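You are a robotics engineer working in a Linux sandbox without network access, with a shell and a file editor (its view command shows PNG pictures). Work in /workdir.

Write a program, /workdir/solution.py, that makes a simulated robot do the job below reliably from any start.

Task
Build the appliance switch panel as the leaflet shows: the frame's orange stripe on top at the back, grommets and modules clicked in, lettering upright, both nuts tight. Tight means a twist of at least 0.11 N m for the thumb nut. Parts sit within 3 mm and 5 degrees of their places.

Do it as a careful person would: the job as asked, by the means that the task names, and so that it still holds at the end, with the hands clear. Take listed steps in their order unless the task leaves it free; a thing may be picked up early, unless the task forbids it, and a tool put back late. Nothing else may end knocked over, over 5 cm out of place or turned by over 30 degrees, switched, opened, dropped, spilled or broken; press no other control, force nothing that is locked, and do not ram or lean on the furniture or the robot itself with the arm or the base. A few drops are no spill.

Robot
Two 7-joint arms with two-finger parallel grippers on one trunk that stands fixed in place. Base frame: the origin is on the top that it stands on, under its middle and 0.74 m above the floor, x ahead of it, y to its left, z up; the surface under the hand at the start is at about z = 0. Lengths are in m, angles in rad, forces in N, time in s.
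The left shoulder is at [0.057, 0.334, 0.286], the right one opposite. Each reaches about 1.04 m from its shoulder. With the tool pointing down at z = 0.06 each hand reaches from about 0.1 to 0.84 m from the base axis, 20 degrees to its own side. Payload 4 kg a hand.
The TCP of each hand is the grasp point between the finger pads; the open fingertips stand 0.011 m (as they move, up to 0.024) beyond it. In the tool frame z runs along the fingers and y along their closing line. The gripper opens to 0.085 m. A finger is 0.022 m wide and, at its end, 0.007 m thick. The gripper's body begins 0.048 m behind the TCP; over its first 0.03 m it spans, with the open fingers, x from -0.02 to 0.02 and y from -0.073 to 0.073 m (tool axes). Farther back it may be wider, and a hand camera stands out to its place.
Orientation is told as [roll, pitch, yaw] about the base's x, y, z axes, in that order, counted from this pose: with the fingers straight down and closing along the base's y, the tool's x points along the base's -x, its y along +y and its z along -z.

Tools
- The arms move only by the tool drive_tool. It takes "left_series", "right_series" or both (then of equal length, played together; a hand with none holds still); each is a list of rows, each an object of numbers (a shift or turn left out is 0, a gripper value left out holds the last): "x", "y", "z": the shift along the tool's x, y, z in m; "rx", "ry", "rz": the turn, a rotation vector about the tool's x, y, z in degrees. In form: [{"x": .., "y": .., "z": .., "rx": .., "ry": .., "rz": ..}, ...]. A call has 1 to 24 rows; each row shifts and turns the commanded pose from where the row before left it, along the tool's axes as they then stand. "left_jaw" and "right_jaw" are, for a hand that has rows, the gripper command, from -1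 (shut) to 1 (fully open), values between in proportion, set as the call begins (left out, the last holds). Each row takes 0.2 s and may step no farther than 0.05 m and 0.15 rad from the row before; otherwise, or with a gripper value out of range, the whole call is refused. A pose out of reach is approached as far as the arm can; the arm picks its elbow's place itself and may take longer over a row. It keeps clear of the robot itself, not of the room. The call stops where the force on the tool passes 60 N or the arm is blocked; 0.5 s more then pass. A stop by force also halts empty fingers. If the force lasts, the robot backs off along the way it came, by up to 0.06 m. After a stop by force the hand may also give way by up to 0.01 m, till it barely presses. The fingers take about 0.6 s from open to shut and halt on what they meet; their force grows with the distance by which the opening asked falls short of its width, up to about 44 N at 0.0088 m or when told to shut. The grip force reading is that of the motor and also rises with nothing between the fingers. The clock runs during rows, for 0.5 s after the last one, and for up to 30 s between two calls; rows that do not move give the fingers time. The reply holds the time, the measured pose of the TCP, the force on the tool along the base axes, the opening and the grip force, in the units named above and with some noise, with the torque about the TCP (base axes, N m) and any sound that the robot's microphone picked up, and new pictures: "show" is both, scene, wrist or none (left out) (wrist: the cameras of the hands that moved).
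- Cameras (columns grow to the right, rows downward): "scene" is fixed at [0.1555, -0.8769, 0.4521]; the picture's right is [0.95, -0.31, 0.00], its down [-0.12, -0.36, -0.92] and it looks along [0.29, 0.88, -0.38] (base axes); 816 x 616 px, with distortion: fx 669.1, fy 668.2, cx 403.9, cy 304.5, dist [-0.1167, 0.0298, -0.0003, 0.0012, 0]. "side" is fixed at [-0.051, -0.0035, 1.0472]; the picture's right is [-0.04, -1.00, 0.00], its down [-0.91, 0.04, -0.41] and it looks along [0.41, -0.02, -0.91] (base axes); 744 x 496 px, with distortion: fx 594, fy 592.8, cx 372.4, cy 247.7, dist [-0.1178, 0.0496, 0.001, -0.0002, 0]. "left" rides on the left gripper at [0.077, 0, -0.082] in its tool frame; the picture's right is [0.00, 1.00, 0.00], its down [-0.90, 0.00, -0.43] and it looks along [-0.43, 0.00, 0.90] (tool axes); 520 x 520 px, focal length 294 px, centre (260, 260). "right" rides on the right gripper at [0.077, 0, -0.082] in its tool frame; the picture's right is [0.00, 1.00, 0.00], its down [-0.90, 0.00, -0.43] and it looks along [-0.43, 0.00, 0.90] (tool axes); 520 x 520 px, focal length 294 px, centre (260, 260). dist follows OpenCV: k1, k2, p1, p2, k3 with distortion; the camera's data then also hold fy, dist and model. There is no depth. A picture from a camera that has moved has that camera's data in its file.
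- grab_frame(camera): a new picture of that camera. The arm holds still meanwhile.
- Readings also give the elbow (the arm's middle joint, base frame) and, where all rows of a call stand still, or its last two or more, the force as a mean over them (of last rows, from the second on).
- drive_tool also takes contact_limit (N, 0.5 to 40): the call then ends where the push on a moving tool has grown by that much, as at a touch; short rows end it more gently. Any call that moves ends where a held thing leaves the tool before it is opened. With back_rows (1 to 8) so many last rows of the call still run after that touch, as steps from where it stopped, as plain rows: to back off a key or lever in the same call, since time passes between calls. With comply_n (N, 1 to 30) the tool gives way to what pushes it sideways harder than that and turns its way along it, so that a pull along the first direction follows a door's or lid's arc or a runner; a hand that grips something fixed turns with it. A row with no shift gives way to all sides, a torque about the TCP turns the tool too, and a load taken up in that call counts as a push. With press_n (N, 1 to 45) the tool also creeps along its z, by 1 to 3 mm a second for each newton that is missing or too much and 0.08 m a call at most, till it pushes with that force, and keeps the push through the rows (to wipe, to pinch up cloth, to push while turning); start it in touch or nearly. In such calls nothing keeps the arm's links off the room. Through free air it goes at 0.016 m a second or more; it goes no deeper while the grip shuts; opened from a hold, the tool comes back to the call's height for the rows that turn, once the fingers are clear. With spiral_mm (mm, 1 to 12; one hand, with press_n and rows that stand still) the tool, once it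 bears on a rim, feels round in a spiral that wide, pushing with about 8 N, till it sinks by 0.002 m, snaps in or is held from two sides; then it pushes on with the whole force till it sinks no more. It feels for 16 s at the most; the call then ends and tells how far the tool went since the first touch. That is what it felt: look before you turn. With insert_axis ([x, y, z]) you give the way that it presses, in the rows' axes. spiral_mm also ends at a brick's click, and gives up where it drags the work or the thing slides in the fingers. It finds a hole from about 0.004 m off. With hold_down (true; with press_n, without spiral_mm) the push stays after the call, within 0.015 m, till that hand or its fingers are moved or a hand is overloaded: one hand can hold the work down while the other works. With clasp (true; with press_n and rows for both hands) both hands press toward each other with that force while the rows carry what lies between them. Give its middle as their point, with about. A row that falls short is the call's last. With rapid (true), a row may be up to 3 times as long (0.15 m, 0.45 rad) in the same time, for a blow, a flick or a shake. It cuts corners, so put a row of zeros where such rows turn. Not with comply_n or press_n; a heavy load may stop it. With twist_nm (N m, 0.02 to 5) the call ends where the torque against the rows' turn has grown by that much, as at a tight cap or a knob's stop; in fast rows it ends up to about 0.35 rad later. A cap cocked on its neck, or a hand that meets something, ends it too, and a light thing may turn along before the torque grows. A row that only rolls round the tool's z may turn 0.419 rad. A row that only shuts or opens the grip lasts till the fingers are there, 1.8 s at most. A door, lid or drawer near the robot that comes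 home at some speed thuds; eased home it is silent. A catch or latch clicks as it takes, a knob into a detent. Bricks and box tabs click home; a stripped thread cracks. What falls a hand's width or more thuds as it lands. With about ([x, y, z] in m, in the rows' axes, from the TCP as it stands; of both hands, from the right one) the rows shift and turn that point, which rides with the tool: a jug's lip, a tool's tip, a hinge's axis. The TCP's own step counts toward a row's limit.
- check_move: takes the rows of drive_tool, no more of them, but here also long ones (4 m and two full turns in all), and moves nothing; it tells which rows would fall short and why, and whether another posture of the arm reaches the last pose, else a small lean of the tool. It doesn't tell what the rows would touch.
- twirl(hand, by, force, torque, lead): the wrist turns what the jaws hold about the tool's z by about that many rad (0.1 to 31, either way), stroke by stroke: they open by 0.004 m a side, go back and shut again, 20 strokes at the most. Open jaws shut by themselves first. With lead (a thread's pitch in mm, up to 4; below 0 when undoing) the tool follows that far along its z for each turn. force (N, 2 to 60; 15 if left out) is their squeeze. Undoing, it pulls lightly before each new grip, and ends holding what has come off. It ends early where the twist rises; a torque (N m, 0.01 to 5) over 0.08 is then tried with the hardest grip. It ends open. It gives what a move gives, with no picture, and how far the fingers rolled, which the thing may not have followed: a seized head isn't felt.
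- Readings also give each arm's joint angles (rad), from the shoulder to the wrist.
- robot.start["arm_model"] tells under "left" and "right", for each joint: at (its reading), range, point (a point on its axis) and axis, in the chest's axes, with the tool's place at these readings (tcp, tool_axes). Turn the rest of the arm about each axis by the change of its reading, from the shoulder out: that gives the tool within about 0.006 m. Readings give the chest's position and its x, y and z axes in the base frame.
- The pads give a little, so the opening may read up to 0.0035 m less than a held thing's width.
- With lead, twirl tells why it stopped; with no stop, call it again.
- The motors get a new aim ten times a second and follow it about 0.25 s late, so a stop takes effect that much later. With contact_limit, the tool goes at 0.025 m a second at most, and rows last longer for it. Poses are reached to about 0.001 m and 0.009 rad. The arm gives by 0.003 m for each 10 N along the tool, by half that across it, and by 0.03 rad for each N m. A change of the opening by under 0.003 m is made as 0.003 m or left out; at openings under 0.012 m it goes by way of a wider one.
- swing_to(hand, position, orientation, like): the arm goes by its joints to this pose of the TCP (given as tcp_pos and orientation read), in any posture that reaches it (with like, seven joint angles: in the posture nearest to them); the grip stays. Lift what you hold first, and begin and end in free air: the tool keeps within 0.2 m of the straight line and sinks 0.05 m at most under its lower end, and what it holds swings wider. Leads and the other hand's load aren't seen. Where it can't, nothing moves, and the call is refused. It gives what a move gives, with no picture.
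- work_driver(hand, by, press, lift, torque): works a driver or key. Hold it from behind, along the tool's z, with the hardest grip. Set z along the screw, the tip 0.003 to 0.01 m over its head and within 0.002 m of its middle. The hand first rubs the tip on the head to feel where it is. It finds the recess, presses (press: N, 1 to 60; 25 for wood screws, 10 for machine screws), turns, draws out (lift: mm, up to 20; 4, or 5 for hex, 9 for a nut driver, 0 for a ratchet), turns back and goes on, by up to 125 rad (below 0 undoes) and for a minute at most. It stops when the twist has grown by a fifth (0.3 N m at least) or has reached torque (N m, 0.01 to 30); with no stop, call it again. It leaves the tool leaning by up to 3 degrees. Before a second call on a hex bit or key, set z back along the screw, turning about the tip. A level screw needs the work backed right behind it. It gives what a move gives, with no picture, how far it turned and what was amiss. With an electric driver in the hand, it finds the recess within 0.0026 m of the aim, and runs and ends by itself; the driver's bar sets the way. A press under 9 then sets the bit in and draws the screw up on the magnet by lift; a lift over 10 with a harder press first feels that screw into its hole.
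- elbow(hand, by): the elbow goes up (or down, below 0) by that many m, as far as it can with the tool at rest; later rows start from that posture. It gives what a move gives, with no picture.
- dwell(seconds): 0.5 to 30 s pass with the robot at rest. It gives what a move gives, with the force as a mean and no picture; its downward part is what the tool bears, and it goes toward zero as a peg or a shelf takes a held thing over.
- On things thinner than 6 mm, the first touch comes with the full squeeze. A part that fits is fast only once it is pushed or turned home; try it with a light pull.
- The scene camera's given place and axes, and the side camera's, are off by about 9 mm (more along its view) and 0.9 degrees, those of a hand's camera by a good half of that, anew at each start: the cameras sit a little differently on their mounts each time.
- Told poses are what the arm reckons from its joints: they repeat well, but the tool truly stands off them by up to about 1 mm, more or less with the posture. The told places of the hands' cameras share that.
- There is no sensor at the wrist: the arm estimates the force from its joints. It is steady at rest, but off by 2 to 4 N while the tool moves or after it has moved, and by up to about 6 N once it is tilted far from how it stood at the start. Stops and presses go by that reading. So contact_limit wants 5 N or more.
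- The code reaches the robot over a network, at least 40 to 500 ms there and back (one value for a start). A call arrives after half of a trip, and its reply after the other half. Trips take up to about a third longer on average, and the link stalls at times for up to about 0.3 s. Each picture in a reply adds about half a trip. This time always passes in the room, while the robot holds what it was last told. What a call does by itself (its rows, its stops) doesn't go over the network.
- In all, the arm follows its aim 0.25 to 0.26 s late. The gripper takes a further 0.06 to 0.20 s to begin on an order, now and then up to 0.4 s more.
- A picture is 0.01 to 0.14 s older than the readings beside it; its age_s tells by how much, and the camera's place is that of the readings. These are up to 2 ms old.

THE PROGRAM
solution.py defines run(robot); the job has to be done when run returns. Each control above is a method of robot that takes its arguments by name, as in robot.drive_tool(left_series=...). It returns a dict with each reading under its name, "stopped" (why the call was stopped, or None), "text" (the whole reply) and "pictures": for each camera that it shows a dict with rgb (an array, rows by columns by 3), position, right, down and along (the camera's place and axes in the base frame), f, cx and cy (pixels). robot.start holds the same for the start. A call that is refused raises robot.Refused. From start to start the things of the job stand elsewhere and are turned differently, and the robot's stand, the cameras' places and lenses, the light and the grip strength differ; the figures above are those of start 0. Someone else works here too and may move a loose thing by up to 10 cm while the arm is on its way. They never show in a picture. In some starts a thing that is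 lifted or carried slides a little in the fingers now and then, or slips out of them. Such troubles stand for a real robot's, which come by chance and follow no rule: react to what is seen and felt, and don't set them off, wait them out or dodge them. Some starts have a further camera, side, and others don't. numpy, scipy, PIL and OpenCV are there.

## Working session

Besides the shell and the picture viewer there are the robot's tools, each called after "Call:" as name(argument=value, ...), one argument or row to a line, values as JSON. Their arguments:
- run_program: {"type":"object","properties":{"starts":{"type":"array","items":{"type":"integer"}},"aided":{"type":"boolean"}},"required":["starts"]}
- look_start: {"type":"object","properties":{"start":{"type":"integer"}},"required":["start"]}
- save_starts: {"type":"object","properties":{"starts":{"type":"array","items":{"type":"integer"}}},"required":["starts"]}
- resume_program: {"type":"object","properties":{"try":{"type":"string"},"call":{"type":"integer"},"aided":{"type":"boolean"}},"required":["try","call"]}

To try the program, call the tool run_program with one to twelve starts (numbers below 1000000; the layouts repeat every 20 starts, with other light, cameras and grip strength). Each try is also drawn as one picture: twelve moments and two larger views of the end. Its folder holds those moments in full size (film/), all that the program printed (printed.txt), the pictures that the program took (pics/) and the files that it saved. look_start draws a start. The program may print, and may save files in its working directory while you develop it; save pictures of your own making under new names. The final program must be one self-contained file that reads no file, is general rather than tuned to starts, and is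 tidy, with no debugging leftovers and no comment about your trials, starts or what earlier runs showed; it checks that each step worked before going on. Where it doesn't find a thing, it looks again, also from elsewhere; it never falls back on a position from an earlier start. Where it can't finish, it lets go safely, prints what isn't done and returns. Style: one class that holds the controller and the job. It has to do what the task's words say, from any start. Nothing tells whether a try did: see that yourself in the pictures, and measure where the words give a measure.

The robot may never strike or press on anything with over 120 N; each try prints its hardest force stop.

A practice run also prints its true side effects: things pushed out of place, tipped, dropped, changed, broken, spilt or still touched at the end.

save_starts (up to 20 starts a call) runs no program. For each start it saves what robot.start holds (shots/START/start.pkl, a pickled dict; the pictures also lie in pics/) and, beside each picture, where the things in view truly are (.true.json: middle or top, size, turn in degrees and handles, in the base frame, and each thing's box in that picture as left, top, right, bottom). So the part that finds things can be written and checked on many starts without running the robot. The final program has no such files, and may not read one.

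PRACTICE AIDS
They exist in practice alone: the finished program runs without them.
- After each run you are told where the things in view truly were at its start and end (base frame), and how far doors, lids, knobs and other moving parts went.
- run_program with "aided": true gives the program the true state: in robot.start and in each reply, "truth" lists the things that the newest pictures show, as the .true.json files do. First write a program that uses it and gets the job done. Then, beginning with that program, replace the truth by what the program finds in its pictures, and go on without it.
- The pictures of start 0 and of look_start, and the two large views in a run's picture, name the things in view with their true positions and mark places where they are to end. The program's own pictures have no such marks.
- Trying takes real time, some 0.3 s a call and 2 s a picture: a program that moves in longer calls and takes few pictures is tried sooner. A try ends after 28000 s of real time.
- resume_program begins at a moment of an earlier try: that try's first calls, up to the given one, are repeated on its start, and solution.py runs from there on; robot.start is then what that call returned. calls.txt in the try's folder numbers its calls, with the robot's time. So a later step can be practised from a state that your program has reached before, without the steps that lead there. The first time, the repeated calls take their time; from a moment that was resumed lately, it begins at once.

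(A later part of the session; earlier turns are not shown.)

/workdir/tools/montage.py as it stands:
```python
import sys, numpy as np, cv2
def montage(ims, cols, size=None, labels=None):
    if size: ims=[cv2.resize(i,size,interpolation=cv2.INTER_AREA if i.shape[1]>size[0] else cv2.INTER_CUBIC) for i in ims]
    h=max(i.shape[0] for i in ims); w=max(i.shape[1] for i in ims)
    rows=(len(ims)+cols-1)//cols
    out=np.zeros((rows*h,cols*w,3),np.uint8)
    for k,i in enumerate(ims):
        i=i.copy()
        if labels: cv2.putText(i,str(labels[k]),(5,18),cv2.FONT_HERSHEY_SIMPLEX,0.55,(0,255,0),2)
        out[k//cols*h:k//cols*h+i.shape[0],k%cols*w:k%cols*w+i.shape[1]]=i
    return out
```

```bash
cd /workdir; cat src/7_*.py
```

```text
    # ------------------------------------------------------------ the map of the bench

    def survey(self):
        """Finds the box, calibrates both cameras on it and finds the parts."""
        panel = self.find_box()
        standing, views = self.fixtures, []
        self.furnish(standing, panel, panel @ SLOPE, 130, 25)
        for hand in HANDS[::-1]:
            some = self.calibrate(hand, panel) or self.calibrate(hand, panel)
            if not some:
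                raise RuntimeError(f'the {hand} camera could not be matched with the box')
            views += some
        self.furnish(standing, self.panel['left'], *self.find_leaflet(views))
        for view in views:
            self.observe(view)
        self.search(lambda: not any(map(self.missing, KEY_PAINT)))

    def furnish(self, standing, panel, leaflet, beside, before):
        """Puts the box, the wall and the leaflet on the map, the latter with margins beside and before it."""
        half = LEAFLET_WIDTH / 2 + beside
        self.fixtures, self.wall = np.vstack([standing, boxes(panel, BOX_ROOM)]), boxes(panel, WALL)
        self.leaflet = boxes(leaflet, [(-half, half, -before, 150, 0, 330)])

    def find_leaflet(self, views):
        """The leaflet's pose, by its colours and then by its edges, and the margins that it wants."""
        model, slope, xs = SHAPES['leaflet'], self.panel['left'] @ SLOPE, np.arange(-360, 361, 2.0)
        points = moved(slope, np.stack(np.meshgrid(xs, 0, np.arange(6, 90, 4.0), indexing='ij'), 3)[:, 0])
        paper = np.zeros(len(xs))
        for view in views:
            pixels, depth = project(view, points)
            printed = np.maximum(likeness(view, WHITE), likeness(view, BRASS)) - likeness(view, BENCH)
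            paper += (pick_from(printed * ~view.hidden, pixels) * (depth > 1)).sum(1)
        span = LEAFLET_WIDTH // 2 + 1
        middle = xs[np.convolve(paper, np.ones(span), 'valid').argmax() + span // 2]
        fits = []
        for x, y in product((-20, 0, 20), (-30, -15, 0, 15)):
            start = self.panel['left'] @ pose((middle + x, y, 0)) @ SLOPE
            where = align(views, model, start, np.diag([0.002, 0.002, 0.05, 10, 10, 0.2]), (12, 8, 5, 3, 2, 1))
            fits.append((np.percentile([edge_support(view, model, where) for view in views], 70), where))
        support, where = max(fits, key=lambda fit: fit[0])
        return (where, 6, 3) if support > 0.5 else (slope @ pose(middle * X), 25, 25)

    def missing(self, kind):
        """How many parts of a kind are neither fitted, nor held, nor on the map."""
        known = self.parts + self.fitted + [self.held] * bool(self.held)
        return sum(step[0] == kind for step in STEPS) - sum(part.kind == kind for part in known)

    def hands_for(self, target):
        """Both hands, the one first that has a point at the handier distance."""
        return sorted(HANDS, key=lambda hand: abs(np.linalg.norm(target - self.arms[hand].shoulder) - 400))

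    def sweep(self, found, targets, distance, headings):
        """Looks at points of the bench until a condition is met, and tells whether it is."""
        for target in targets:
            for hand in self.hands_for(target):
                if found():
                    return True
                view = self.look(hand, target, distance, bearing(self.panel[hand][:3, 0]) + np.array(headings))
                if view:
                    self.observe(view)
                    break
        return found()

    def lookouts(self):
        return list(moved(self.panel['left'], np.array(LOOKOUTS)))

    def search(self, found):
        """Looks over the bench, then once more from other sides, until a condition is met."""
        return any(self.sweep(found, self.lookouts(), *sweep) for sweep in SWEEPS)

    def recover(self, kind, spot):
        """Looks for a part that is not on the map: where it last was, all over the bench, and on top of other things."""
        def found():
            return self.missing(kind) <= 0

        centre = self.panel['left'][:3, 3]
        plates = [centre] + [part.where[:3, 3] * (1, 1, 0) for part in self.parts if part.kind in OUTLINES]
        for sweep in SWEEPS:
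            mistaken = [part.where[:3, 3] * (1, 1, 0) for part in self.parts
                        if part.kind in look_alikes(kind) and self.missing(part.kind) < 0]
            if (self.sweep(found, mistaken, 200, sweep[1])
                    or np.linalg.norm(spot - centre) > 130 and self.sweep(found, [spot], *sweep)
                    or self.hunt(kind, spot) or self.sweep(found, [spot] + self.lookouts(), *sweep)
                    or any(self.hunt(kind, at) for at in plates if np.linalg.norm(spot - at) > 100)):
                return
        raise RuntimeError(f'the {kind} was not found')

    def hunt(self, kind, spot):
        """Looks from all round for a part that may lie on other things and at any slant. Tells whether it is found."""
        tours = (self.look_round(hand, spot + 50 * Z, 45) for hand in self.hands_for(spot))
        views = next((views for views in tours if len(views) > 2), [])
        if not views:
            return False
        best = self.locate(views, kind, spot)
        if best.score > 0.46:
            part = self.new_part(best.found[0], perched=True)
            for view, found in zip(best.views, best.found):
                found.where = part.where
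                self.identify(view, part, found)
        return self.missing(kind) <= 0

    def locate(self, views, kind, spot):
        """The pose of a stray part that explains several views best."""
        ranked = []
        for where in self.hunches(views, kind, spot):
            ranked.append(self.triangulate(views, kind, where))
            if ranked[-1].score > 0.66:
                break
        ranked.sort(key=lambda one: -one.score)
        best = ranked[0]
        for start in ranked[:4] if kind not in OUTLINES else []:
            if start.score > max(0.3, best.score - 0.15):
                turned = (tumbled(kind, start.found[0].where, axis * k * np.pi / 4)
                          for axis in (X, Y, Z) for k in range(1, 8))
                best = best_of([best] + [self.triangulate(views, kind, where) for where in turned])
        return best

    def perches(self, view, kind):
        """Points on top of other things at which a view may show a part."""
        room, size = self.obstacles(), SHAPES[kind].radius
        tops = room[:, 0, 2] + half_heights(room)
        alike = [part for part in self.parts + self.fitted if KEY_PAINT[part.kind] == KEY_PAINT[kind]]
        taken = footprint(view, np.vstack([self.leaflet] + [self.room_of(part) for part in alike]))
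        for level in np.unique(np.rint(np.r_[0, tops[tops < 95]] / 6) * 6):
            for at in seeds(view, kind, level, taken)[:3]:
                if level == 0 or distances(at[None], room[np.abs(tops - level) <= 3]).min() < size:
                    yield at
        # A nut does not stand out from the cover by its colour.
        for cover in [part for part in alike if part.kind == 'cover' and view.camera[2, 2] < -0.93]:
            for x, y in product(np.linspace(-62, 62, 7), repeat=2):
                yield moved(cover.where, np.array([x, y, SHAPES['cover'].span[2, 1]]))

    def hunches(self, views, kind, spot):
        """Yields the poses that a stray part may have: in a seat of its kind, or near a spot on top of something."""
        yield from (lifted(seat, height) for seat in self.open_seats(kind) for height in (0, 5))
        if kind in OUTLINES:
            yield from slanted_guesses(views, kind, spot)
            return
        tried = []
        for view in views:
            near = [at for at in self.perches(view, kind) if np.linalg.norm((at - spot)[:2]) < 170]
            for at, rests in product(near, (RESTS[family(kind)], SLANTS)):
                for guess in guesses(view, kind, at, rests)[:5]:
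                    for where in guess, align([view], SHAPES[kind], guess, ASKEW, (5, 3, 2, 1.5)):
                        if self.is_free(kind, where) and not any(within(where, other, 4, 0.2) for other in tried):
                            tried.append(where)
                            yield where

    def open_seats(self, kind):
        """The poses that a part has in the seats of its sort that are still open, either way round."""
        seats = [self.panel['left'] @ pose(at) for one, at in STEPS[len(self.fitted):] if one in look_alikes(kind)]
        return [seat @ spin for seat in seats for spin in (np.eye(4), HALF_TURN)]

    def is_free(self, kind, where):
        """Whether no known thing is where a part would be in a pose."""
        if kind in OUTLINES or any(within(where, seat, 10, 0.2) for seat in self.open_seats(kind)):
            return True
        known = [boxes(part.where, SHAPES[part.kind].pieces) for part in self.parts + self.fitted]
        walls = boxes(self.panel['left'], BOX_WALLS)
        return clearance(core_of(kind, where), np.vstack([walls] + known)) > 0

    def triangulate(self, views, kind, where):
        """A part fitted freely to several views at once, and how well it explains them."""
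        views = [self.unblocked(view, kind, where) for view in views]
        where = align(views, SHAPES[kind], where, ASKEW, (6, 4, 3, 2, 1.5, 1, 1))
        found = [appraise(view, kind, where) for view in views]
        shown, edges, match = np.transpose([(one.shown, one.edges, one.match) for one in found])
        score = shown @ (edges + 0.5 * np.minimum(match - 0.7, 0)) / max(shown.sum(), 1.5)
        return Record(views=views, found=found, score=score * self.is_free(kind, where))

    def forget(self, part):
        self.parts = [other for other in self.parts if other is not part]

    def lose(self, part, where):
        """Notes that a part has to be looked for, beginning at a pose."""
        self.forget(part)
        self.held, self.lost = None, Record(kind=part.kind, spot=where[:3, 3] * (1, 1, 0))

    def observe(self, view, but=None):
        """Brings the map up to date with a view."""
        for part in [part for part in self.parts if part is not but]:
            self.review(view, part)
        for kind in KEY_PAINT:
            if any(self.missing(other) > 0 for other in look_alikes(kind)):
                self.discover(view, kind)
        pixels, depth = project(view, BENCH_GRID)
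        self.free |= (pick_from(likeness(view, BENCH) * ~view.hidden, pixels) > 0.6) & (depth > 1) & (depth < 450)

    def unblocked(self, view, kind, where, but=None):
        """A view that is aware of all the things in front of a part."""
        return behind(view, np.vstack([self.obstacles(but), self.load(view.tool)]), SHAPES[kind], where)

    def review(self, view, part, closely=False):
        """Checks a part of the map against a view, and tells whether it was seen."""
        model = SHAPES[part.kind]
        middle = moved(part.where, model.middle)
        pixel, depth = project(view, middle)
        if not 60 < depth < 430 or np.abs(pixel - view.centre).max() > view.centre[0]:
            return False
        view = self.unblocked(view, part.kind, part.where, part)
        expected = appraise(view, part.kind, part.where)
        if expected.shown < (0.35 if part.kind in OUTLINES or part.perched and closely else 0.6):
            return False
        found = refit(view, part.kind, part.where)
        if part.perched:
            found.sound = found.edges > 0.42 and found.match > 0.35
        elif not found.sound or closely and part.kind not in OUTLINES:
            at = middle * (1, 1, 0) + resting_level(part.kind) * Z
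            others = [other for other in candidates(view, part.kind, at) if other.score > found.score + 0.03
                      and np.linalg.norm(other.middle - middle) < 0.8 * model.radius + 8 and other.shown > 0.5]
            found = best_of([found] + others)
            # A faint outline will do for a part that is seen from close by where it was expected.
            found.sound |= closely and found.match > 0.65 and found.merit > 0.3 and within(found.where, part.where, 5, 0.2)
        if not found.sound:
            part.doubts += (expected.shown > 0.8) * (2 if found.match < 0.4 and found.edges < 0.5 else 0.5)
            if part.doubts > 1:
                self.forget(part)
            return False
        distance, angle = apart(found.where, part.where)
        if found.depth < part.depth * 1.1 or closely or distance > 5 and found.shown > 0.85:
            part.where, part.depth = found.where, found.depth
            part.sense *= angle < 0.5
        part.doubts = 0
        self.identify(view, part, found)
        return True

    def discover(self, view, kind):
        """Adds the parts of a kind that a view shows and the map lacks."""
        taken = footprint(view, np.vstack([self.obstacles(), self.load(view.tool)]), 1)
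        for at in seeds(view, kind, resting_level(kind), taken)[:2 if kind in OUTLINES else 6]:
            if project(view, at)[1] > 430 or np.linalg.norm(at - self.panel[view.hand][:3, 3]) > 620:
                continue
            clear = self.unblocked(view, kind, pose(at))
            found = best_of(candidates(clear, kind, at))
            if found and found.sound and found.shown > (0.7 if kind in OUTLINES else 0.8):
                clear_cut = kind not in ROUND or found.merit > ROUND_MERIT
                if clear_cut and clearance(core_of(kind, found.where), self.obstacles()) > 0:
                    self.identify(clear, self.new_part(found), found)

    def new_part(self, found, perched=False):
        self.parts.append(Record(kind=found.kind, where=found.where, depth=found.depth, perched=perched, doubts=0,
                                 sense=0, votes=dict.fromkeys(look_alikes(found.kind), 0) | {found.kind: 0.01}))
        return self.parts[-1]

    def identify(self, view, part, found):
        """Adds what a view says about a part's colour and about which way round it is."""
        weight = (150 / found.depth) ** 2
        if len(found.head) > 30:
            for kind in part.votes:
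                like = pick_from(likeness(view, KEY_PAINT[kind]), found.head).mean()
                shiny = kind == 'fuse module' and dark_headed(view, found.where)
                part.votes['black rocker' if shiny else kind] += like * weight * min(len(found.head) / 400, 1)
            part.kind = max(part.votes, key=part.votes.get)
        if part.kind in HANDED:
            same, other = (appraise(view, part.kind, where).score for where in (found.where, found.where @ HALF_TURN))
            part.sense += (same - other) * weight
        elif part.kind == 'grommet' and part is not self.held and abs(found.where[2, 2]) > 0.5:
            part.sense += (shading_lead(view, part.kind, found.where) + 0.03 * found.where[2, 2]) * weight
        if part.sense < 0:
            part.where, part.sense = twin(part.kind, part.where), -part.sense
```

```bash
cd /workdir; cat src/8_*.py
```

```text
    # ------------------------------------------------------------ planning

    def crowding(self, hand, tool, width, room, spare=4):
        """How cramped the way down to a pose is for the open hand: 0 with room to spare, inf where it is blocked."""
        if lowest(hand_boxes(tool, width + PLAY)) < 0.3:
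            return np.inf
        if not (self.has_room(hand, tool, spare) and self.has_room(hand, lifted(tool, 75), spare)):
            return np.inf
        least = min(clearance(hand_boxes(lifted(tool, height), width + PLAY), room, 8) for height in (0, 25, 50, 75))
        return (8 - least) * 0.4 if least > 1 else 20 - 4 * least if least > -3 else np.inf

    @staticmethod
    def hover(part, tool, share=1):
        """The pose over a grip from which the part is looked at, or one a share of the way up to it."""
        return pose(share * (110 * part.where[:3, 2] if part.kind in OUTLINES else 75 * Z)) @ tool

    def approach(self, hand, kind, at, grip):
        """The easier way round for a held part to wait over its seat, as its strain, the turn and the hand's pose."""
        ways = []
        for spin in spins(kind):
            seated = self.panel[hand] @ pose(at) @ spin @ grip
            waiting = lifted(seated, (108 if kind == 'cover' else 97) - at[2])
            ways.append((self.strain(hand, seated) + self.strain(hand, waiting), spin, waiting))
        return min(ways, key=lambda way: way[0] + 0.1 * apart(way[2], self.tool(hand))[1])

    def plans(self, part, at, rough):
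        """The ways to take up a part: to fit it at once, to stand it better first, or just to get it free.

        Their costs leave out the crowding and the place to set it down; the latter will cost no less than ahead.
        """
        kind, up, angles = part.kind, part.where[2, :3], [0]
        if kind in ROUND:
            angles = np.radians(range(0, 180, 30)) if abs(up[2]) > 0.93 else [bearing(up)]
        for angle in angles:
            where = part.where @ pose(axes=turn(angle * Z))
            grips = [('fit', *grip) for grip in seat_grips(kind) if up[2] > (0.6 if kind in OUTLINES else 0.93) and at]
            if kind not in OUTLINES:
                grips += [('stand', *grip) for grip in waist_grips(kind, where)]
                grips += [('free', *grip) for grip in rough_grips(kind, where) if rough and angle == angles[0]]
            for aim, grip, width, cost in grips:
                tool = where @ grip
                ahead = 9 * (aim == 'stand' and not can_rest(kind, FLAT, grip, width))
                for hand in HANDS:
                    total = cost + self.strain(hand, tool) + self.strain(hand, self.hover(part, tool))
                    total += 0.7 * (hand in self.parked) + (self.approach(hand, kind, at, grip)[0] if aim == 'fit' else 7)
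                    if total < np.inf:
                        yield Record(part=part, hand=hand, aim=aim, grip=grip, width=width, tool=tool,
                                     cost=total, ahead=ahead)

    def best_plan(self, parts, at, rough=False):
        """The cheapest plan for any of some parts, or one of endless cost."""
        best = Record(cost=np.inf)
        plans = [plan for part in parts for plan in self.plans(part, at, rough)]
        for plan in sorted(plans, key=lambda plan: plan.cost + plan.ahead):
            if plan.cost + plan.ahead + 1 > best.cost:
                break
            plan.cost += self.crowding(plan.hand, plan.tool, plan.width, self.obstacles(plan.part))
            if plan.cost + plan.ahead + 1 < best.cost:
                plan.cost += self.landing(plan.hand, plan.part, plan.grip, plan.width)[0] if plan.aim == 'stand' else 0
                best = min(best, plan, key=lambda plan: plan.cost)
        return best

    def choose(self, kind, at):
        """The next thing to take up for a step: a part of its kind, or one that is in the way of it."""
        known = self.parts
        wanted = [part for part in known if part.kind == kind]
        wanted = [part for part in wanted if part.perched] or wanted
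        best = self.best_plan(wanted, at)
        for other in known if best.cost > 25 else []:
            if other.kind not in OUTLINES and any(0 < apart(other.where, part.where)[0] < 120 for part in wanted):
                self.parts = [part for part in known if part is not other]
                freed = self.best_plan([part for part in wanted if part is not other], at)
                self.parts = known
                clearing = self.best_plan([other], None) if freed.cost + 10 < best.cost else None
                if clearing and clearing.cost < 25:
                    return clearing
        if best.cost > 35:
            best = self.best_plan(wanted, at, rough=True)
        if best.cost == np.inf:
            raise RuntimeError(f'no hand can take the {kind}')
        return best

    def spots(self, hand, part):
        """Clear places on the bench from which a hand can take a part straight down, each with its cost."""
        size = 31 if part.kind in OUTLINES else 13
        clear = cv2.erode(np.uint8(self.free), np.ones((size, size), np.uint8), borderValue=0)
        room, panel, found = self.obstacles(part), self.panel[hand][:3, 3], []
        posts = [0 * Z] + [arm.shoulder for arm in self.arms.values()]
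        for spot in BENCH_GRID[::7, ::7][clear[::7, ::7] > 0]:
            if np.linalg.norm(spot - panel) < 400 and all(np.linalg.norm(spot - at) > 150 for at in self.rests):
                tool = pose(spot + 50 * Z, hand_axes(bearing(spot - self.arms[hand].shoulder) + QUARTER))
                cost = self.strain(hand, tool) + np.linalg.norm(spot - (panel + part.where[:3, 3]) / 2) / 300
                cost += sum(max(250 - np.hypot(*(spot - post)[:2]), 0) for post in posts) / 25
                cost += sum(np.linalg.norm(spot - at) < 60 for at in self.landings)
                spare = clearance(boxes(pose(spot), [(-2.8 * size, 2.8 * size) * 2 + (0, 150)]), room)
                if cost < 9 and spare > 5:
                    found.append((cost + (30 - spare) / 40, spot))
        return sorted(found, key=lambda entry: entry[0])[:50]

    def landing(self, hand, part, grip, width):
        """The cost and the pose of the best way to set a part down, with the grip that is to follow in mind."""
        kind, room, spots, choices = part.kind, self.obstacles(part), self.spots(hand, part), []
        for down in {(side * x, side * y, z) for x, y, z in RESTS.get(family(kind), [FLAT]) for side in (1, -1)}:
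            if down[2] > 0.5 or not can_rest(kind, down, grip, width):
                continue
            turned = [laid(SHAPES[kind], down, angle, np.zeros(3)) for angle in np.radians(range(0, 360, 20))]
            sequels = list(seat_grips(kind)) if down == FLAT else [
                sequel for sequel in waist_grips(kind, turned[0]) if can_rest(kind, FLAT, *sequel[:2])]
            for spot_cost, spot in spots:
                for where in (pose(spot) @ where for where in turned):
                    tool = where @ grip
                    cost = spot_cost + 9 * (down != FLAT) + 2 * (1 + tool[2, 2]) + self.strain(hand, tool)
                    if cost < np.inf:
                        cost += self.strain(hand, lifted(tool, 60)) + 0.2 * apart(tool, part.where @ grip)[1]
                        choices.append((cost, where, sequels))
        best = np.inf, None
        for cost, where, sequels in sorted(choices, key=lambda choice: choice[0])[:500]:
            if cost + 1 > best[0]:
                break
            cost += self.prospect(where, sequels, room)
            if cost < best[0] and self.crowding(hand, where @ grip, width + 10, room) == 0:
                best = cost, where
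        return best

    def prospect(self, where, grips, room):
        """The cost of the best of some grips on a part that lay in a pose."""
        ways = [(cost + self.strain(hand, where @ grip), hand, where @ grip, width)
                for grip, width, cost in grips for hand in HANDS]
        ways = sorted((way for way in ways if way[0] < 20), key=lambda way: way[0])[:2]
        return min((cost + self.strain(hand, lifted(tool, 75)) + self.crowding(hand, tool, width, room, spare=16)
                    for cost, hand, tool, width in ways), default=np.inf)

    # ------------------------------------------------------------ taking up and setting down

    def pick(self, plan, at):
        """Looks at a part from close by and takes it up, and gives what the grip is then good for."""
        hand, part, kind = plan.hand, plan.part, plan.part.kind
        hover = self.hover(part, plan.tool)

        def setback(reason):
            self.refused.append((hand, hover))
            return Setback(reason)

        if not self.travel(hand, hover, plan.width + PLAY):
            raise setback(f'the {hand} hand found no way to the {kind}')
        view = self.photo(hand)
        if not self.review(view, part, closely=True):
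            self.lose(part, plan.tool)
            self.observe(view)
            raise setback(f'the {kind} was not where it had been seen')
        self.observe(view, but=part)
        alike = [other for other in self.plans(part, at, plan.aim == 'free') if within(other.tool, plan.tool, 25, 0.3)
                 and (other.hand, other.aim) == (hand, plan.aim) and abs(other.width - plan.width) < 4]
        for other in alike:
            other.cost += other.ahead + 9 * apart(other.tool, plan.tool)[1]
            other.cost += self.crowding(hand, other.tool, other.width, self.obstacles(part), spare=0)
        plan = min(alike, key=lambda other: other.cost, default=None)
        if part.kind != kind or not plan or plan.cost == np.inf:
            raise Setback(f'the {kind} looked different from close by')
        near = self.hover(part, plan.tool, 0.6)
        if not self.reaches(hand, [near, plan.tool]):
            raise setback(f'the {hand} hand cannot reach down to the {kind}')
        if self.follow(hand, [near]) or self.follow(hand, [plan.tool], contact_limit=10):
            raise setback(f'the fingers met something on the way to the {kind}')
        self.settle(hand, plan.tool)
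        self.set_gap(hand, 0)
        squarely = -4.5 < self.gap(hand) - plan.width < 2 and plan.aim != 'free'
        anyhow = self.gap(hand) > 9 and kind not in OUTLINES and (part.perched or plan.aim == 'free')
        if not (squarely or anyhow):
            self.set_gap(hand, max(self.gap(hand), plan.width) + PLAY)
            self.lose(part, plan.tool)
            raise Setback(f'the fingers did not close on the {kind} as they should')
        self.forget(part)
        if kind in OUTLINES and not part.perched:
            self.rests.append(part.where[:3, 3])
        self.held, part.hand, part.grip = part, hand, plan.grip
        part.width = plan.width if squarely else self.gap(hand)
        return plan.aim if squarely else 'free'

    def inspect(self):
        """Looks how the held part sits between the pads, and gives the view."""
        part = self.held
        view = self.photo(part.hand)
        model, where = SHAPES[part.kind], view.tool @ inverse(part.grip)
        firm = pad_freedom(view.tool, where, part.width)
        # The outline of a grommet is too round to tell a tilt by.
        loose = firm * np.array([[1.5], [0.3 if part.kind == 'grommet' else 4], [1], [3], [1.2], [3]])

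        def support(where):
            return edge_support(view, model, where)

        best = align([view], model, where, firm, (3, 2, 1.5, 1, 1))
        tried = [align([view], model, where, loose, (5, 3, 2))]
        if support(best) < 0.62:
            tried += [align([view], model, nudged(where, (0, tilt, 0, across, 0, along) @ loose), loose, (5, 3, 2))
                      for tilt in (0, -3, 3, -6, 6) for across in (0, -1.5, 1.5) for along in (0, -3, 3, 6)]
        slid = align([view], model, max(tried, key=support), loose, (2, 1.5, 1, 1))
        if support(slid) > support(best) + 0.09:
            best = slid
        found = appraise(view, part.kind, best)
        if found.edges > 0.4:
            part.where = best
            self.identify(view, part, found)
            part.grip = inverse(part.where) @ view.tool
        return view

    def set_down(self):
        """Sets the held part down on a clear place, as well as its grip allows."""
        part, hand = self.held, self.held.hand
        for _ in range(5):
            where = self.landing(hand, part, part.grip, part.width)[1]
            if where is None:
                break
            if not self.travel(hand, lifted(where @ part.grip, 60)):
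                continue
            view = self.inspect()
            self.observe(view)
            where = min((where, where @ HALF_TURN), key=lambda where: apart(where @ part.grip, view.tool)[1])
            goal = where @ part.grip
            if lowest(hand_boxes(goal, part.width)) < 0:
                continue
            if clearance(self.body(goal, part.width + PLAY), self.obstacles()) < 3 or not self.reaches(hand, [goal]):
                self.refused.append((hand, view.tool))
                continue
            self.touch_down(goal)
            self.landings.append(where[:3, 3])
            part.where, part.perched, part.depth, part.doubts = where, False, np.inf, 0
            self.parts.append(part)
            return
        self.let_go()

    def let_go(self):
        """Lowers the held part to the bench as it hangs, and leaves it to settle and be found again."""
        part, hand = self.held, self.held.hand
        heading = split_axes(self.tool(hand)[:3, :3])[1]
        goals = [pose(spot, hand_axes(heading + spin)) for _, spot in self.spots(hand, part)[:20:4] for spin in (0, 2, -2)]
        goals = [lifted(goal, 1.5 - lowest(self.body(goal, part.width))) for goal in goals]
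        for goal in goals:
            if self.crowding(hand, goal, part.width, self.obstacles()) < 2 and self.travel(hand, lifted(goal, 60)):
                self.touch_down(goal)
                self.lose(part, goal)
                return
        raise RuntimeError(f'no place was found to set the {part.kind} down')

    def touch_down(self, goal):
        hand = self.held.hand
        if not self.follow(hand, [lifted(goal, 12)], contact_limit=15):
            self.follow(hand, [lifted(goal, -1.5)], contact_limit=8)
        self.release(60)

    def release(self, height):
        part, self.held = self.held, None
        self.set_gap(part.hand, part.width + 7)
        self.rise(part.hand, height)
```

```bash
cd /workdir; cat src/9_*.py
```

```text
    # ------------------------------------------------------------ fitting

    def seat_in(self, view, kind, at):
        """A part's seat, corrected by how the things that form it show in a view."""
        panel = self.panel[view.hand]
        bases = [('box', (0, 0, 0), 0.8)]
        if kind in ROCKERS + CARRIERS + ['fuse module']:
            bases = [('frame', (0, 0, RIM_TOP), 1.2)] + [('fuse module', (*at[:2], 44), 0.5)] * (kind in CARRIERS)
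        for base, place, slack in bases:
            model, where = SHAPES[base], panel @ pose(place)
            others = [self.room_of(part) for part in self.fitted if apart(part.where, where)[0] > 5]
            clear = behind(view, np.vstack(others + [self.load(view.tool)]), model, where)
            freedom = np.diag([0.001, 0.001, 0.006, slack, slack, 0.1])
            where = align([clear], model, where, freedom, (3, 2, 1.5, 1, 1))
            if edge_support(clear, model, where) > 0.45:
                panel = where @ inverse(pose(place))
        return panel @ pose(at)

    def take_aim(self, kind, at):
        """Brings the held part over its seat, and gives the seat as the hand's camera sees it."""
        part, hand = self.held, self.held.hand
        view = None
        for _ in range(6):
            strain, spin, waiting = self.approach(hand, kind, at, part.grip)
            if part.kind != kind:
                raise Setback(f'the {kind} in the hand turned out to be a {part.kind}')
            if strain >= 40 or -waiting[2, 2] < (0.9 if kind in OUTLINES else 0.98):
                raise Setback(f'the {kind} cannot be fitted in this grip')
            distance, angle = apart(self.tool(hand), waiting)
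            if view and distance < 4 and angle < 0.06:
                return self.seat_in(view, kind, at) @ spin
            view = None
            if distance < 25 and angle < 0.3:
                self.follow(hand, [waiting])
                view = self.inspect()
            elif self.travel(hand, waiting):
                view = self.inspect()
        raise Setback(f'the {kind} could not be brought over its seat')

    def lower(self, hand, goal, entry):
        """Lowers the held part straight into its seat until it touches, and gives how high it then stands."""
        self.follow(hand, [lifted(goal, self.tool(hand)[2, 3] - goal[2, 3])])
        if not self.follow(hand, [lifted(goal, entry + 3)], contact_limit=10):
            self.settle(hand, lifted(goal, entry + 3), 0.25)
            self.follow(hand, [lifted(goal, -1.5)], contact_limit=8)
        return self.tool(hand)[2, 3] - goal[2, 3]

    def press(self, hand, goal, force, **options):
        """Pushes the held part straight down, and gives how high it then stands."""
        downward = [float(value) for value in -self.tool(hand)[2, :3]]
        if options:
            options['insert_axis'] = downward
        self.play(hand, [STILL] * 6, press_n=force, **options)
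        return self.tool(hand)[2, 3] - goal[2, 3]

    def insert(self, kind, at):
        """Puts the held part into its seat and drives it home, and gives the seat."""
        hand, (entry, force) = self.held.hand, ENTRIES[family(kind)]
        entry -= at[2]
        for attempt in range(4):
            seat = self.take_aim(kind, at)
            goal = seat @ self.held.grip
            self.heard = ''
            rise = self.lower(hand, goal, entry)
            if attempt and entry - (7 if kind in CARRIERS else 2.5) < rise < entry + 2.5:
                rise = self.press(hand, goal, force, spiral_mm=3)
            if rise < entry - 2.5 or kind == 'grommet' and rise < entry + 1:
                if kind == 'nut':
                    return seat
                for _ in range(2):
                    if 'snap' not in self.heard and (rise > 0.7 or force > 20):
                        rise = self.press(hand, goal, force)
                    if 'snap' in self.heard or rise < 1.2 and force < 45:
                        return seat
                if rise < 0.7:
                    return seat
            self.rise(hand, entry + 12 - rise)
        raise Setback(f'the {kind} would not go into its seat')

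    def push_home(self, hand, kind, seat):
        """Presses on a part with the shut fingers, in case it slid back in the grip. Gives how high it then stands."""
        top = moved(seat, SHAPES[kind].span[2, 1] * Z)
        goal = pose(top + finger_length(0) * Z, hand_axes(split_axes(self.tool(hand)[:3, :3])[1]))
        self.follow(hand, [lifted(goal, 10)], 0)
        self.follow(hand, [goal], contact_limit=8)
        rise = self.press(hand, goal, ENTRIES[family(kind)][1])
        self.rise(hand, 15)
        return rise

    def lay_on(self, kind, at):
        """Lowers the cover until the fingers all but touch the carriers; they and the studs guide it the rest of the way."""
        hand = self.held.hand
        seat = self.take_aim(kind, at)
        goal = seat @ self.held.grip
        tips = np.vstack([box_corners(box) for box in hand_boxes(goal, self.held.width)[[0, 3]]])
        goal = lifted(goal, CARRIER_TOP + 0.8 - tips[:, 2].min())
        self.follow(hand, [lifted(goal, 8)])
        self.settle(hand, lifted(goal, 8), 0.25)
        self.follow(hand, [goal], contact_limit=8)
        return seat

    def tighten(self, seat):
        """Runs the held nut down its stud, until a fresh grip no longer turns it and it shows on the cover."""
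        nut, self.held = self.held, None
        hand, empty_grips = nut.hand, 0
        for angle in [3] + [12] * 9:
            stopped = self.note(self.robot.twirl(hand=hand, by=angle, force=15, torque=NUT_TORQUE, lead=0.4)) or ''
            firm = 'torque' in stopped and abs(self.reading['fingers rolled']) < 0.5
            empty_grips = empty_grips + 1 if 'nothing' in stopped else 0
            self.set_gap(hand, nut.width + 8)
            axes = hand_axes(split_axes(self.tool(hand)[:3, :3])[1])
            self.settle(hand, pose((*seat[:2, 3], self.panel[hand][2, 3] + NUT_GRIP + finger_length(nut.width)), axes))
            if firm and self.seen_in_seat(hand, 'nut', seat):
                self.held = nut
                return
            if empty_grips > 1:
                break
        self.lose(nut, seat)
        raise Setback('the nut did not run down its stud')

    def seen_in_seat(self, hand, kind, seat):
        """Looks whether a part sits in its seat."""
        view = self.unblocked(self.photo(hand), kind, seat)
        if kind in CARRIERS:
            return appraise(view, kind, seat).match > 0.35
        where = align([view], SHAPES[kind], seat, np.diag([0.02, 0.02, 0.02, 1, 1, 2]), (5, 3, 2, 1.5, 1, 1))
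        distance, angle = apart(where, seat)
        return edge_support(view, SHAPES[kind], where) > 0.4 and distance < 3 and angle < 0.06

    def fit(self, kind, at):
        """Fits the held part, lets go and looks that it stays."""
        part, hand = self.held, self.held.hand
        seat = self.panel[hand] @ pose(at)
        if kind == 'cover':
            seat = self.lay_on(kind, at)
        elif kind != 'nut' or np.linalg.norm((part.where - seat)[:2, 3]) > 3:
            seat = self.insert(kind, at)
        if kind == 'nut':
            self.tighten(seat)
        self.release(25)
        home = kind != 'grommet'
        if kind in CARRIERS or kind == 'grommet' and 'snap' not in self.heard:
            home &= -4 < self.push_home(hand, kind, seat) < 1.5
        self.follow(hand, [lifted(self.tool(hand), max(150 - self.tool(hand)[2, 3], 20))], part.width + 7)
        if not (kind == 'nut' or 'snap' in self.heard or home and self.seen_in_seat(hand, kind, seat)):
            self.lose(part, seat)
            raise Setback(f'the {kind} does not sit as it should')
        part.where = seat
        self.fitted.append(part)

    def fell_into_place(self, kind, at):
        """Counts the frame or the cover as fitted where it was found on its seat, and tells whether it was."""
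        part, seat = next(part for part in self.parts if part.kind == kind), self.panel['left'] @ pose(at)
        for spin in spins(kind):
            if within(part.where, seat @ spin, 2.5, 0.04):
                self.forget(part)
                self.fitted.append(part)
                return True
        return False

    # ------------------------------------------------------------ the job

    def step(self, kind, at):
        """Finds a part of a kind and fits it, however often it has to be set down or found again."""
        self.refused, self.landings = [], []
        for _ in range(24):
            try:
                if self.held:
                    self.set_down()
                if self.lost:
                    lost, self.lost = self.lost, None
                    self.recover(lost.kind, lost.spot)
                if not any(part.kind == kind for part in self.parts):
                    self.recover(kind, self.panel['left'][:3, 3])
                if kind in OUTLINES and self.fell_into_place(kind, at):
                    return
                plan = self.choose(kind, at)
                aim = self.pick(plan, at if plan.aim == 'fit' else None)
                if aim == 'fit':
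                    self.fit(kind, at)
                    return
                if aim == 'free':
                    self.let_go()
            except Setback as setback:
                print(f'Trying again, since {setback}.')
                self.back_off()
        raise RuntimeError(f'the {kind} could not be fitted')

    def back_off(self):
        for hand in set(HANDS) - self.parked:
            with suppress(Setback):
                if self.tool(hand)[2, 3] < 120:
                    self.rise(hand, 130 - self.tool(hand)[2, 3])

    def build(self):
        try:
            self.survey()
            for kind, at in STEPS[len(self.fitted):]:
                self.step(kind, at)
            print('The panel is built.')
        except (RuntimeError, self.robot.Refused) as error:
            print(f'Stopped, since {error}. Not fitted:', ', '.join(kind for kind, _ in STEPS[len(self.fitted):]))
        self.withdraw()

    def withdraw(self):
        """Puts down what is still held and takes both hands away."""
        with suppress(Setback, RuntimeError, self.robot.Refused):
            self.refused = []
            if self.held:
                self.let_go()
        with suppress(Setback, self.robot.Refused):
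            self.back_off()
            for hand in HANDS:
                self.park(hand)


def run(robot):
    PanelBuilder(robot).build()
```

View /workdir/view/a.png

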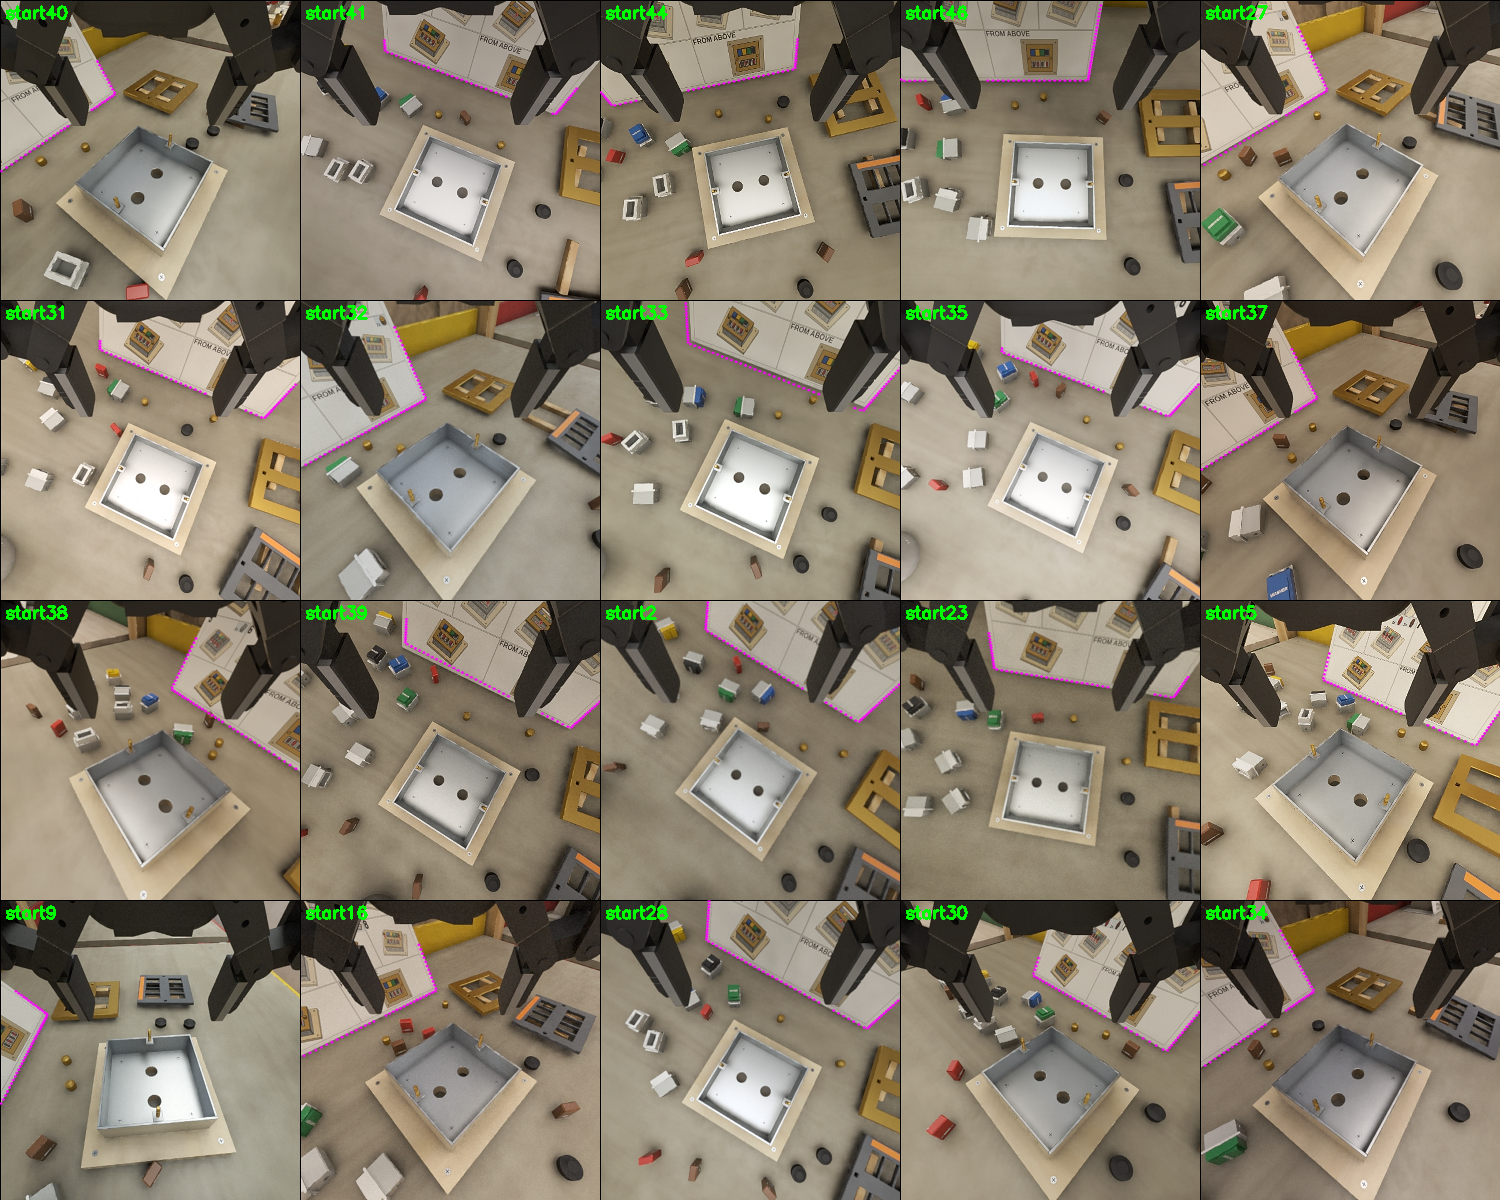

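```bash
cd /workdir; cat tools/dev.py; cat tools/debug.py; ls runs | tail -40
```

```text
import sys,pickle,json,time,glob,os; sys.path.insert(0,'/workdir/tools')
import numpy as np, cv2
from montage import montage
np.set_printoptions(precision=2,suppress=True,linewidth=170)
src=''.join(open(f).read() for f in sorted(glob.glob('/workdir/src/[0-9]*.py')))
open('/tmp/sol_dev.py','w').write(src); sys.path.insert(0,'/tmp')
from sol_dev import *
def over(view,items,size=240,pad=8,box=None,hidden=None):
    uv=[visible_edges(view,SHAPES[k] if isinstance(k,str) else k,T).pixels for k,T in items]
    uv=np.vstack(uv) if uv else np.zeros((0,2))
    if box is None:
        if not len(uv): box=(260,260,520)
        else: c=(uv.max(0)+uv.min(0))/2; box=(c[0],c[1],np.ptp(uv,axis=0).max()+2*pad)
    k=size/box[2]; A=np.array([[-k,0,size/2+k*box[0]],[0,-k,size/2+k*box[1]]])
    im=cv2.warpAffine(np.clip(view.rgb[...,::-1],0,255).astype('u1'),A,(size,size),flags=cv2.INTER_CUBIC)
    im=(255*(im/255.)**0.8).astype('u1')
    for q in uv@A[:,:2].T+A[:,2]: cv2.circle(im,tuple(int(round(a*8)) for a in q),6,(255,0,255),-1,cv2.LINE_AA,3)
    return im
def save(ims,cols,labels=None,name='a',size=None): cv2.imwrite(f'/workdir/view/{name}.png',montage(ims,cols,size,labels))
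def rawview(p):
    A=Rotation.from_matrix(np.stack([p['right'],p['down'],p['along']],1)).as_matrix()
    v=Record(rgb=p['rgb'].astype('f4'),camera=pose(np.array(p['position'])*1000,A),focal=p['f'],centre=np.array([259.5,259.5]),likeness={})
    v.hidden=np.zeros((520,520),bool); v.hidden[305:,:160]=1; v.hidden[305:,360:]=1; v.hidden[470:]=1
    v.tints=tints(v.rgb); uv=np.stack(np.meshgrid(np.arange(0,520.,4),np.arange(0,520.,4)),-1); P=ground(v,uv,0)
    m=(P[...,0]>100)&(P[...,0]<580)&(abs(P[...,1])<550)&~v.hidden[::4,::4]; v.bench=np.median(v.tints[::4,::4][m],0)
    return v
def truthpose(t):
    n=t['name'];k=[k for k in SHAPES if all(w in n for w in k.split())][0]
    if 'rocker' in n: k=' '.join(n.split()[:2])
    if 'carrier' in n: k=n.split()[0]+' carrier'
    c=np.array(t['centre'])*1000;y=np.radians(t['yaw'])
    R=turn(Z*y) if t['tilt']<45 else turn(Z*(y+np.pi))@turn(Y*np.radians(t['tilt']))
    return k,pose(c-R@SHAPES[k].middle,R)
def show(c): return '%s %s yaw %.0f up %.2f shown %.2f match %.2f leak %.2f worth %.2f edges %.2f'%(c.kind,np.round(c.where[:3,3]),np.degrees(bearing(c.where[:3,0] if abs(c.where[2,2])>.7 else c.where[:3,2])),c.where[2,2],c.shown,c.match,c.leak,c.worth,c.edges)
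COLS=np.array([(120,140,160),(255,255,255),(128,128,0),(255,0,0),(0,230,230),(0,160,0),(40,40,40),(0,0,255),(30,60,120),(0,140,200),(150,80,150),(0,100,255),(255,0,255),(255,200,170),(90,90,90)],'u1')
def classes(v,paints=(BENCH,WHITE,BLUE,YELLOW,GREEN,BLACK,RED,BROWN,BRASS,SLATE,ORANGE,BOARD)):
    L=np.stack([likeness(v,p) for p in paints],2); im=COLS[np.array(paints)[L.argmax(2)]].copy(); im[L.max(2)<0.5]=(0,255,128); im[v.hidden]//=3
    return im[::-1,::-1].copy()
def load(run):
    D=pickle.load(open(f'/workdir/runs/{run}/log.pkl','rb')); b=PanelBuilder(Record(start=D['start'])); b.mount=D['mount']; b.panel=D['panel']; b.free=D['free']
    return b,D
def dview(b,l): return b.develop(l['hand'],l['rgb'],l['focal'],l['tool'],l['gap'])
def drawboxes(im,v,B,col=(0,255,0)):
    for bx in B:
        P,d=project(v,box_corners(bx))
        for i in range(8):
            for k in (1,2,4):
                if not i&k and d[i]>1 and d[i|k]>1: cv2.line(im,tuple(int(a) for a in P[i]),tuple(int(a) for a in P[i|k]),col,1)
    return im
def bgr(v): return np.ascontiguousarray(v.rgb[...,::-1].astype('u1'))
def state(b,l):
    s=l['state']; b.parts=[Record(**{'perched':False,**p}) for p in s['parts']]; b.fitted=[Record(**p) for p in s['fitted']]; b.held=s['held'] and Record(**s['held']); b.fixtures=s['fixtures']; m=s.get('more',{}); b.parked=m.get('parked',set()); b.rests=m.get('rests',[])
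    if 'wall' in m: b.wall,b.leaflet=m['wall'],m['leaflet']
    else: b.wall=boxes(b.panel['left'],WALL); b.leaflet=s['fixtures'][-1:]; b.fixtures=s['fixtures'][1:-1]
    return b.develop(l['hand'],cv2.imdecode(l['png'],1),l['focal'],l['tool'],l['gap'])


def run(robot):
    import time, pickle, traceback, zlib
    import sys; OUT = sys.stdout; sys.stdout = open('dbg.txt', 'w', buffering=1)
    np.set_printoptions(precision=1, suppress=True, linewidth=200)
    RES = globals().get('RESUME')
    if RES:
        def off(l): return abs(l['t'] - robot.start['time']) + np.linalg.norm(l['tool'][:3, 3] - 1000 * np.array(robot.start[l['hand'] + '_tcp_pos']))
        D = min((pickle.load(open('/workdir/runs/%s/log.pkl' % r, 'rb')) for r in RES), key=lambda D: min(map(off, D['log']))); l = min(D['log'], key=off); s = l['state']; print('resumed', l['tag'], l['t'], off(l))
        b = PanelBuilder(Record(start=D['start'])); b.robot = robot; b.reading = robot.start; b.mount = D['mount']; b.panel = D['panel']; b.free = D['free']
        b.parts = [Record(**{'perched': False, **p}) for p in s['parts']]; b.fitted = [Record(**p) for p in s['fitted']]; b.held = s['held'] and Record(**{'perched': False, **s['held']}); b.fixtures = s['fixtures']
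        for k, v in s.get('more', {}).items(): setattr(b, k, v)
        if b.lost: b.lost = Record(**b.lost)
        if 'more' not in s: b.parked = {HANDS[l['hand'] == 'left']}
        b.survey = lambda: None; START = D['start']
    else: b = PanelBuilder(robot); START = dict(robot.start)
    LOG = []; t0 = time.time(); c0 = time.process_time(); tag = ['']
    def P(*a): print('%4.0f' % b.reading['time'], *a)
    def wrap(name, after=None, before=None):
        f = getattr(b, name)
        def g(*a, **k):
            old = tag[0]; tag[0] = name
            pre = before(*a, **k) if before else None
            try: r = f(*a, **k)
            finally: tag[0] = old
            if after: after(r, pre, *a, **k)
            return r
        setattr(b, name, g)
    def snap(): return dict(parts=[dict(vars(p)) for p in b.parts], fitted=[dict(vars(p)) for p in b.fitted], held=b.held and dict(vars(b.held)), fixtures=b.fixtures, more=dict(parked=set(b.parked), rests=list(b.rests), bench_tint=dict(b.bench_tint), lost=b.lost and dict(vars(b.lost)), wall=b.wall, leaflet=b.leaflet))
    ph = b.photo
    def photo(hand):
        v = ph(hand)
        LOG.append(dict(tag=tag[0], hand=hand, png=cv2.imencode('.png', np.uint8(v.rgb))[1], focal=v.focal, tool=v.tool, gap=b.gap(hand), t=b.reading['time'], truth=b.reading.get('truth'), state=snap()))
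        return v
    b.photo = photo
    def dlt(A, B):
        d = inverse(A) @ B
        return '%s %s' % (d[:3, 3], np.degrees(turn_vector(d[:3, :3])))
    def desc(p): return '%s@%s^%.1f' % (p.kind, p.where[:2, 3].round().astype(int), p.where[2, 2])
    wrap('survey', lambda r, pre: P('SURVEY', len(LOG), 'pics, panel', b.panel['left'][:3, 3], b.panel['right'][:3, 3], 'missing', {k: b.missing(k) for k in KEY_PAINT if b.missing(k)}, 'real %.0f' % (time.time() - t0)))
    wrap('choose', lambda r, pre, kind, at: P('PLAN', kind, r and '%s %s %s cost %.1f lean %.0f' % (desc(r.part), r.hand, {'fit': 'direct', 'stand': 'STAGE', 'free': 'FREE'}[r.aim], r.cost, np.degrees(np.arccos(min(-r.tool[2, 2], 1))))))
    wrap('pick', lambda r, pre, plan, at: P('  picked gap %.1f' % b.gap(plan.hand), r, 'moved %.1f' % apart(pre, plan.part.where)[0], '#%d' % (len(LOG) - 1)), lambda plan, at: plan.part.where)
    wrap('inspect', lambda v, pre: P('  inhand', dlt(inverse(pre), inverse(b.held.grip)), 'e%.2f' % edge_support(v, SHAPES[b.held.kind], v.tool @ inverse(b.held.grip)), '#%d' % (len(LOG) - 1)), lambda: b.held.grip)
    wrap('seat_in', lambda r, pre, view, kind, at: P('  seat', dlt(b.panel[view.hand] @ pose(at), r)))
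    wrap('lower', lambda r, pre, hand, goal, entry: P('  lower rise %.1f' % r, (b.tool(hand) - goal)[:2, 3], b.heard, str(b.reading['stopped'])[:30]))
    wrap('press', lambda r, pre, hand, goal, force, **o: P('  press', o, 'rise %.1f' % r, (b.tool(hand) - goal)[:2, 3], b.heard, str(b.reading['stopped'])[:60]))
    def seen(kind, seat):
        l = LOG[-1]; v = b.unblocked(b.develop(l['hand'], cv2.imdecode(l['png'], 1), l['focal'], l['tool'], l['gap']), kind, seat)
        w = align([v], SHAPES[kind], seat, np.diag([0.02, 0.02, 0.02, 1, 1, 2]), (5, 3, 2, 1.5, 1, 1)); return dlt(seat, w) + ' e%.2f' % edge_support(v, SHAPES[kind], w)
    wrap('seen_in_seat', lambda r, pre, hand, kind, seat: P('  SEATED' if r else '  NOT SEATED', seen(kind, seat), '#%d' % (len(LOG) - 1)))
    wrap('push_home', lambda r, pre, *a: P('  pushed home', b.heard))
    wrap('set_down', lambda r, pre: P('  set down', desc(b.parts[-1])))
    wrap('cross', lambda r, pre, hand, goal, gap=None: r or P('  no route', hand, goal[:3, 3], goal[:3, 2], np.array(b.reading[hand + '_joint angles'])))
    wrap('swing', lambda r, pre, hand, goal: np.abs(b.stance(hand).angles - goal.angles).max() > 0.25 and P('  swing off', hand, pre, goal.angles, b.stance(hand).angles), lambda hand, goal: b.stance(hand).angles)
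    wrap('let_go', lambda r, pre: P('  let go'))
    wrap('recover', lambda r, pre, kind, spot: P('  recovered', kind, spot, b.missing(kind), [desc(p) + ' z%.0f' % p.where[2, 3] for p in b.parts if p.kind == kind]))
    wrap('hunt', lambda r, pre, kind, spot: P('  hunt', kind, spot, r, '#%d-%d' % (pre, len(LOG) - 1)), lambda *a: len(LOG))
    wrap('look')
    tw = robot.twirl
    def twirl(**k):
        r = tw(**k); print('     twirl', r['fingers rolled'], r['strokes'], r['stopped'], 'z %.1f' % (1000 * r[k['hand'] + '_tcp_pos'][2]), r.get('heard')); return r
    robot.twirl = twirl
    CALLS = []
    def logged(name):
        f = getattr(robot, name)
        def g(**k):
            r = f(**k); CALLS.append((name, tag[0], k, {a: v for a, v in r.items() if a not in ('pictures', 'text') or (a == 'text' and name == 'check_move')})); return r
        setattr(robot, name, g)
    for name in ('drive_tool', 'check_move', 'swing_to', 'elbow', 'twirl'): logged(name)
    cm = robot.check_move
    def chk(**k):
        r = cm(**k)
        if 'fall short' in r['text']: P('  check', tag[0], r['text'][:150])
        return r
    robot.check_move = chk
    nt = b.note
    def note(reply):
        s = nt(reply)
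        if s and tag[0] not in ('lower', 'set_down') and 'twist' not in s: P('  stop in', tag[0], s[:110])
        if reply.get('heard') and tag[0] not in ('lower', 'press'): P('  heard in', tag[0], reply['heard'])
        return s
    b.note = note
    try: globals().get('EXPERIMENT', lambda b, P: b.build())(b, P)
    except Exception: traceback.print_exc(file=__import__('sys').stdout)
    finally:
        P('END fitted', len(b.fitted), 'pics', len(LOG), 'real %.0f cpu %.0f' % (time.time() - t0, time.process_time() - c0))
        sys.stdout = OUT; print('fitted', len(b.fitted))
        pickle.dump(dict(log=LOG, calls=CALLS, start=START, mount=b.mount, panel=b.panel, free=b.free, state=snap()), open('log.pkl', 'wb'))
021_start6
022_start6
023_start6
024_start6
025_start13
025_start15
025_start16
025_start17
025_start18
025_start19
025_start2
025_start20
025_start21
025_start23
025_start5
025_start9
026_start22
026_start24
026_start26
026_start27
026_start28
026_start30
026_start31
026_start32
026_start34
026_start35
026_start36
026_start38
027_start27
027_start31
027_start32
027_start33
027_start35
027_start37
027_start38
027_start39
027_start40
027_start41
027_start44
027_start46
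```

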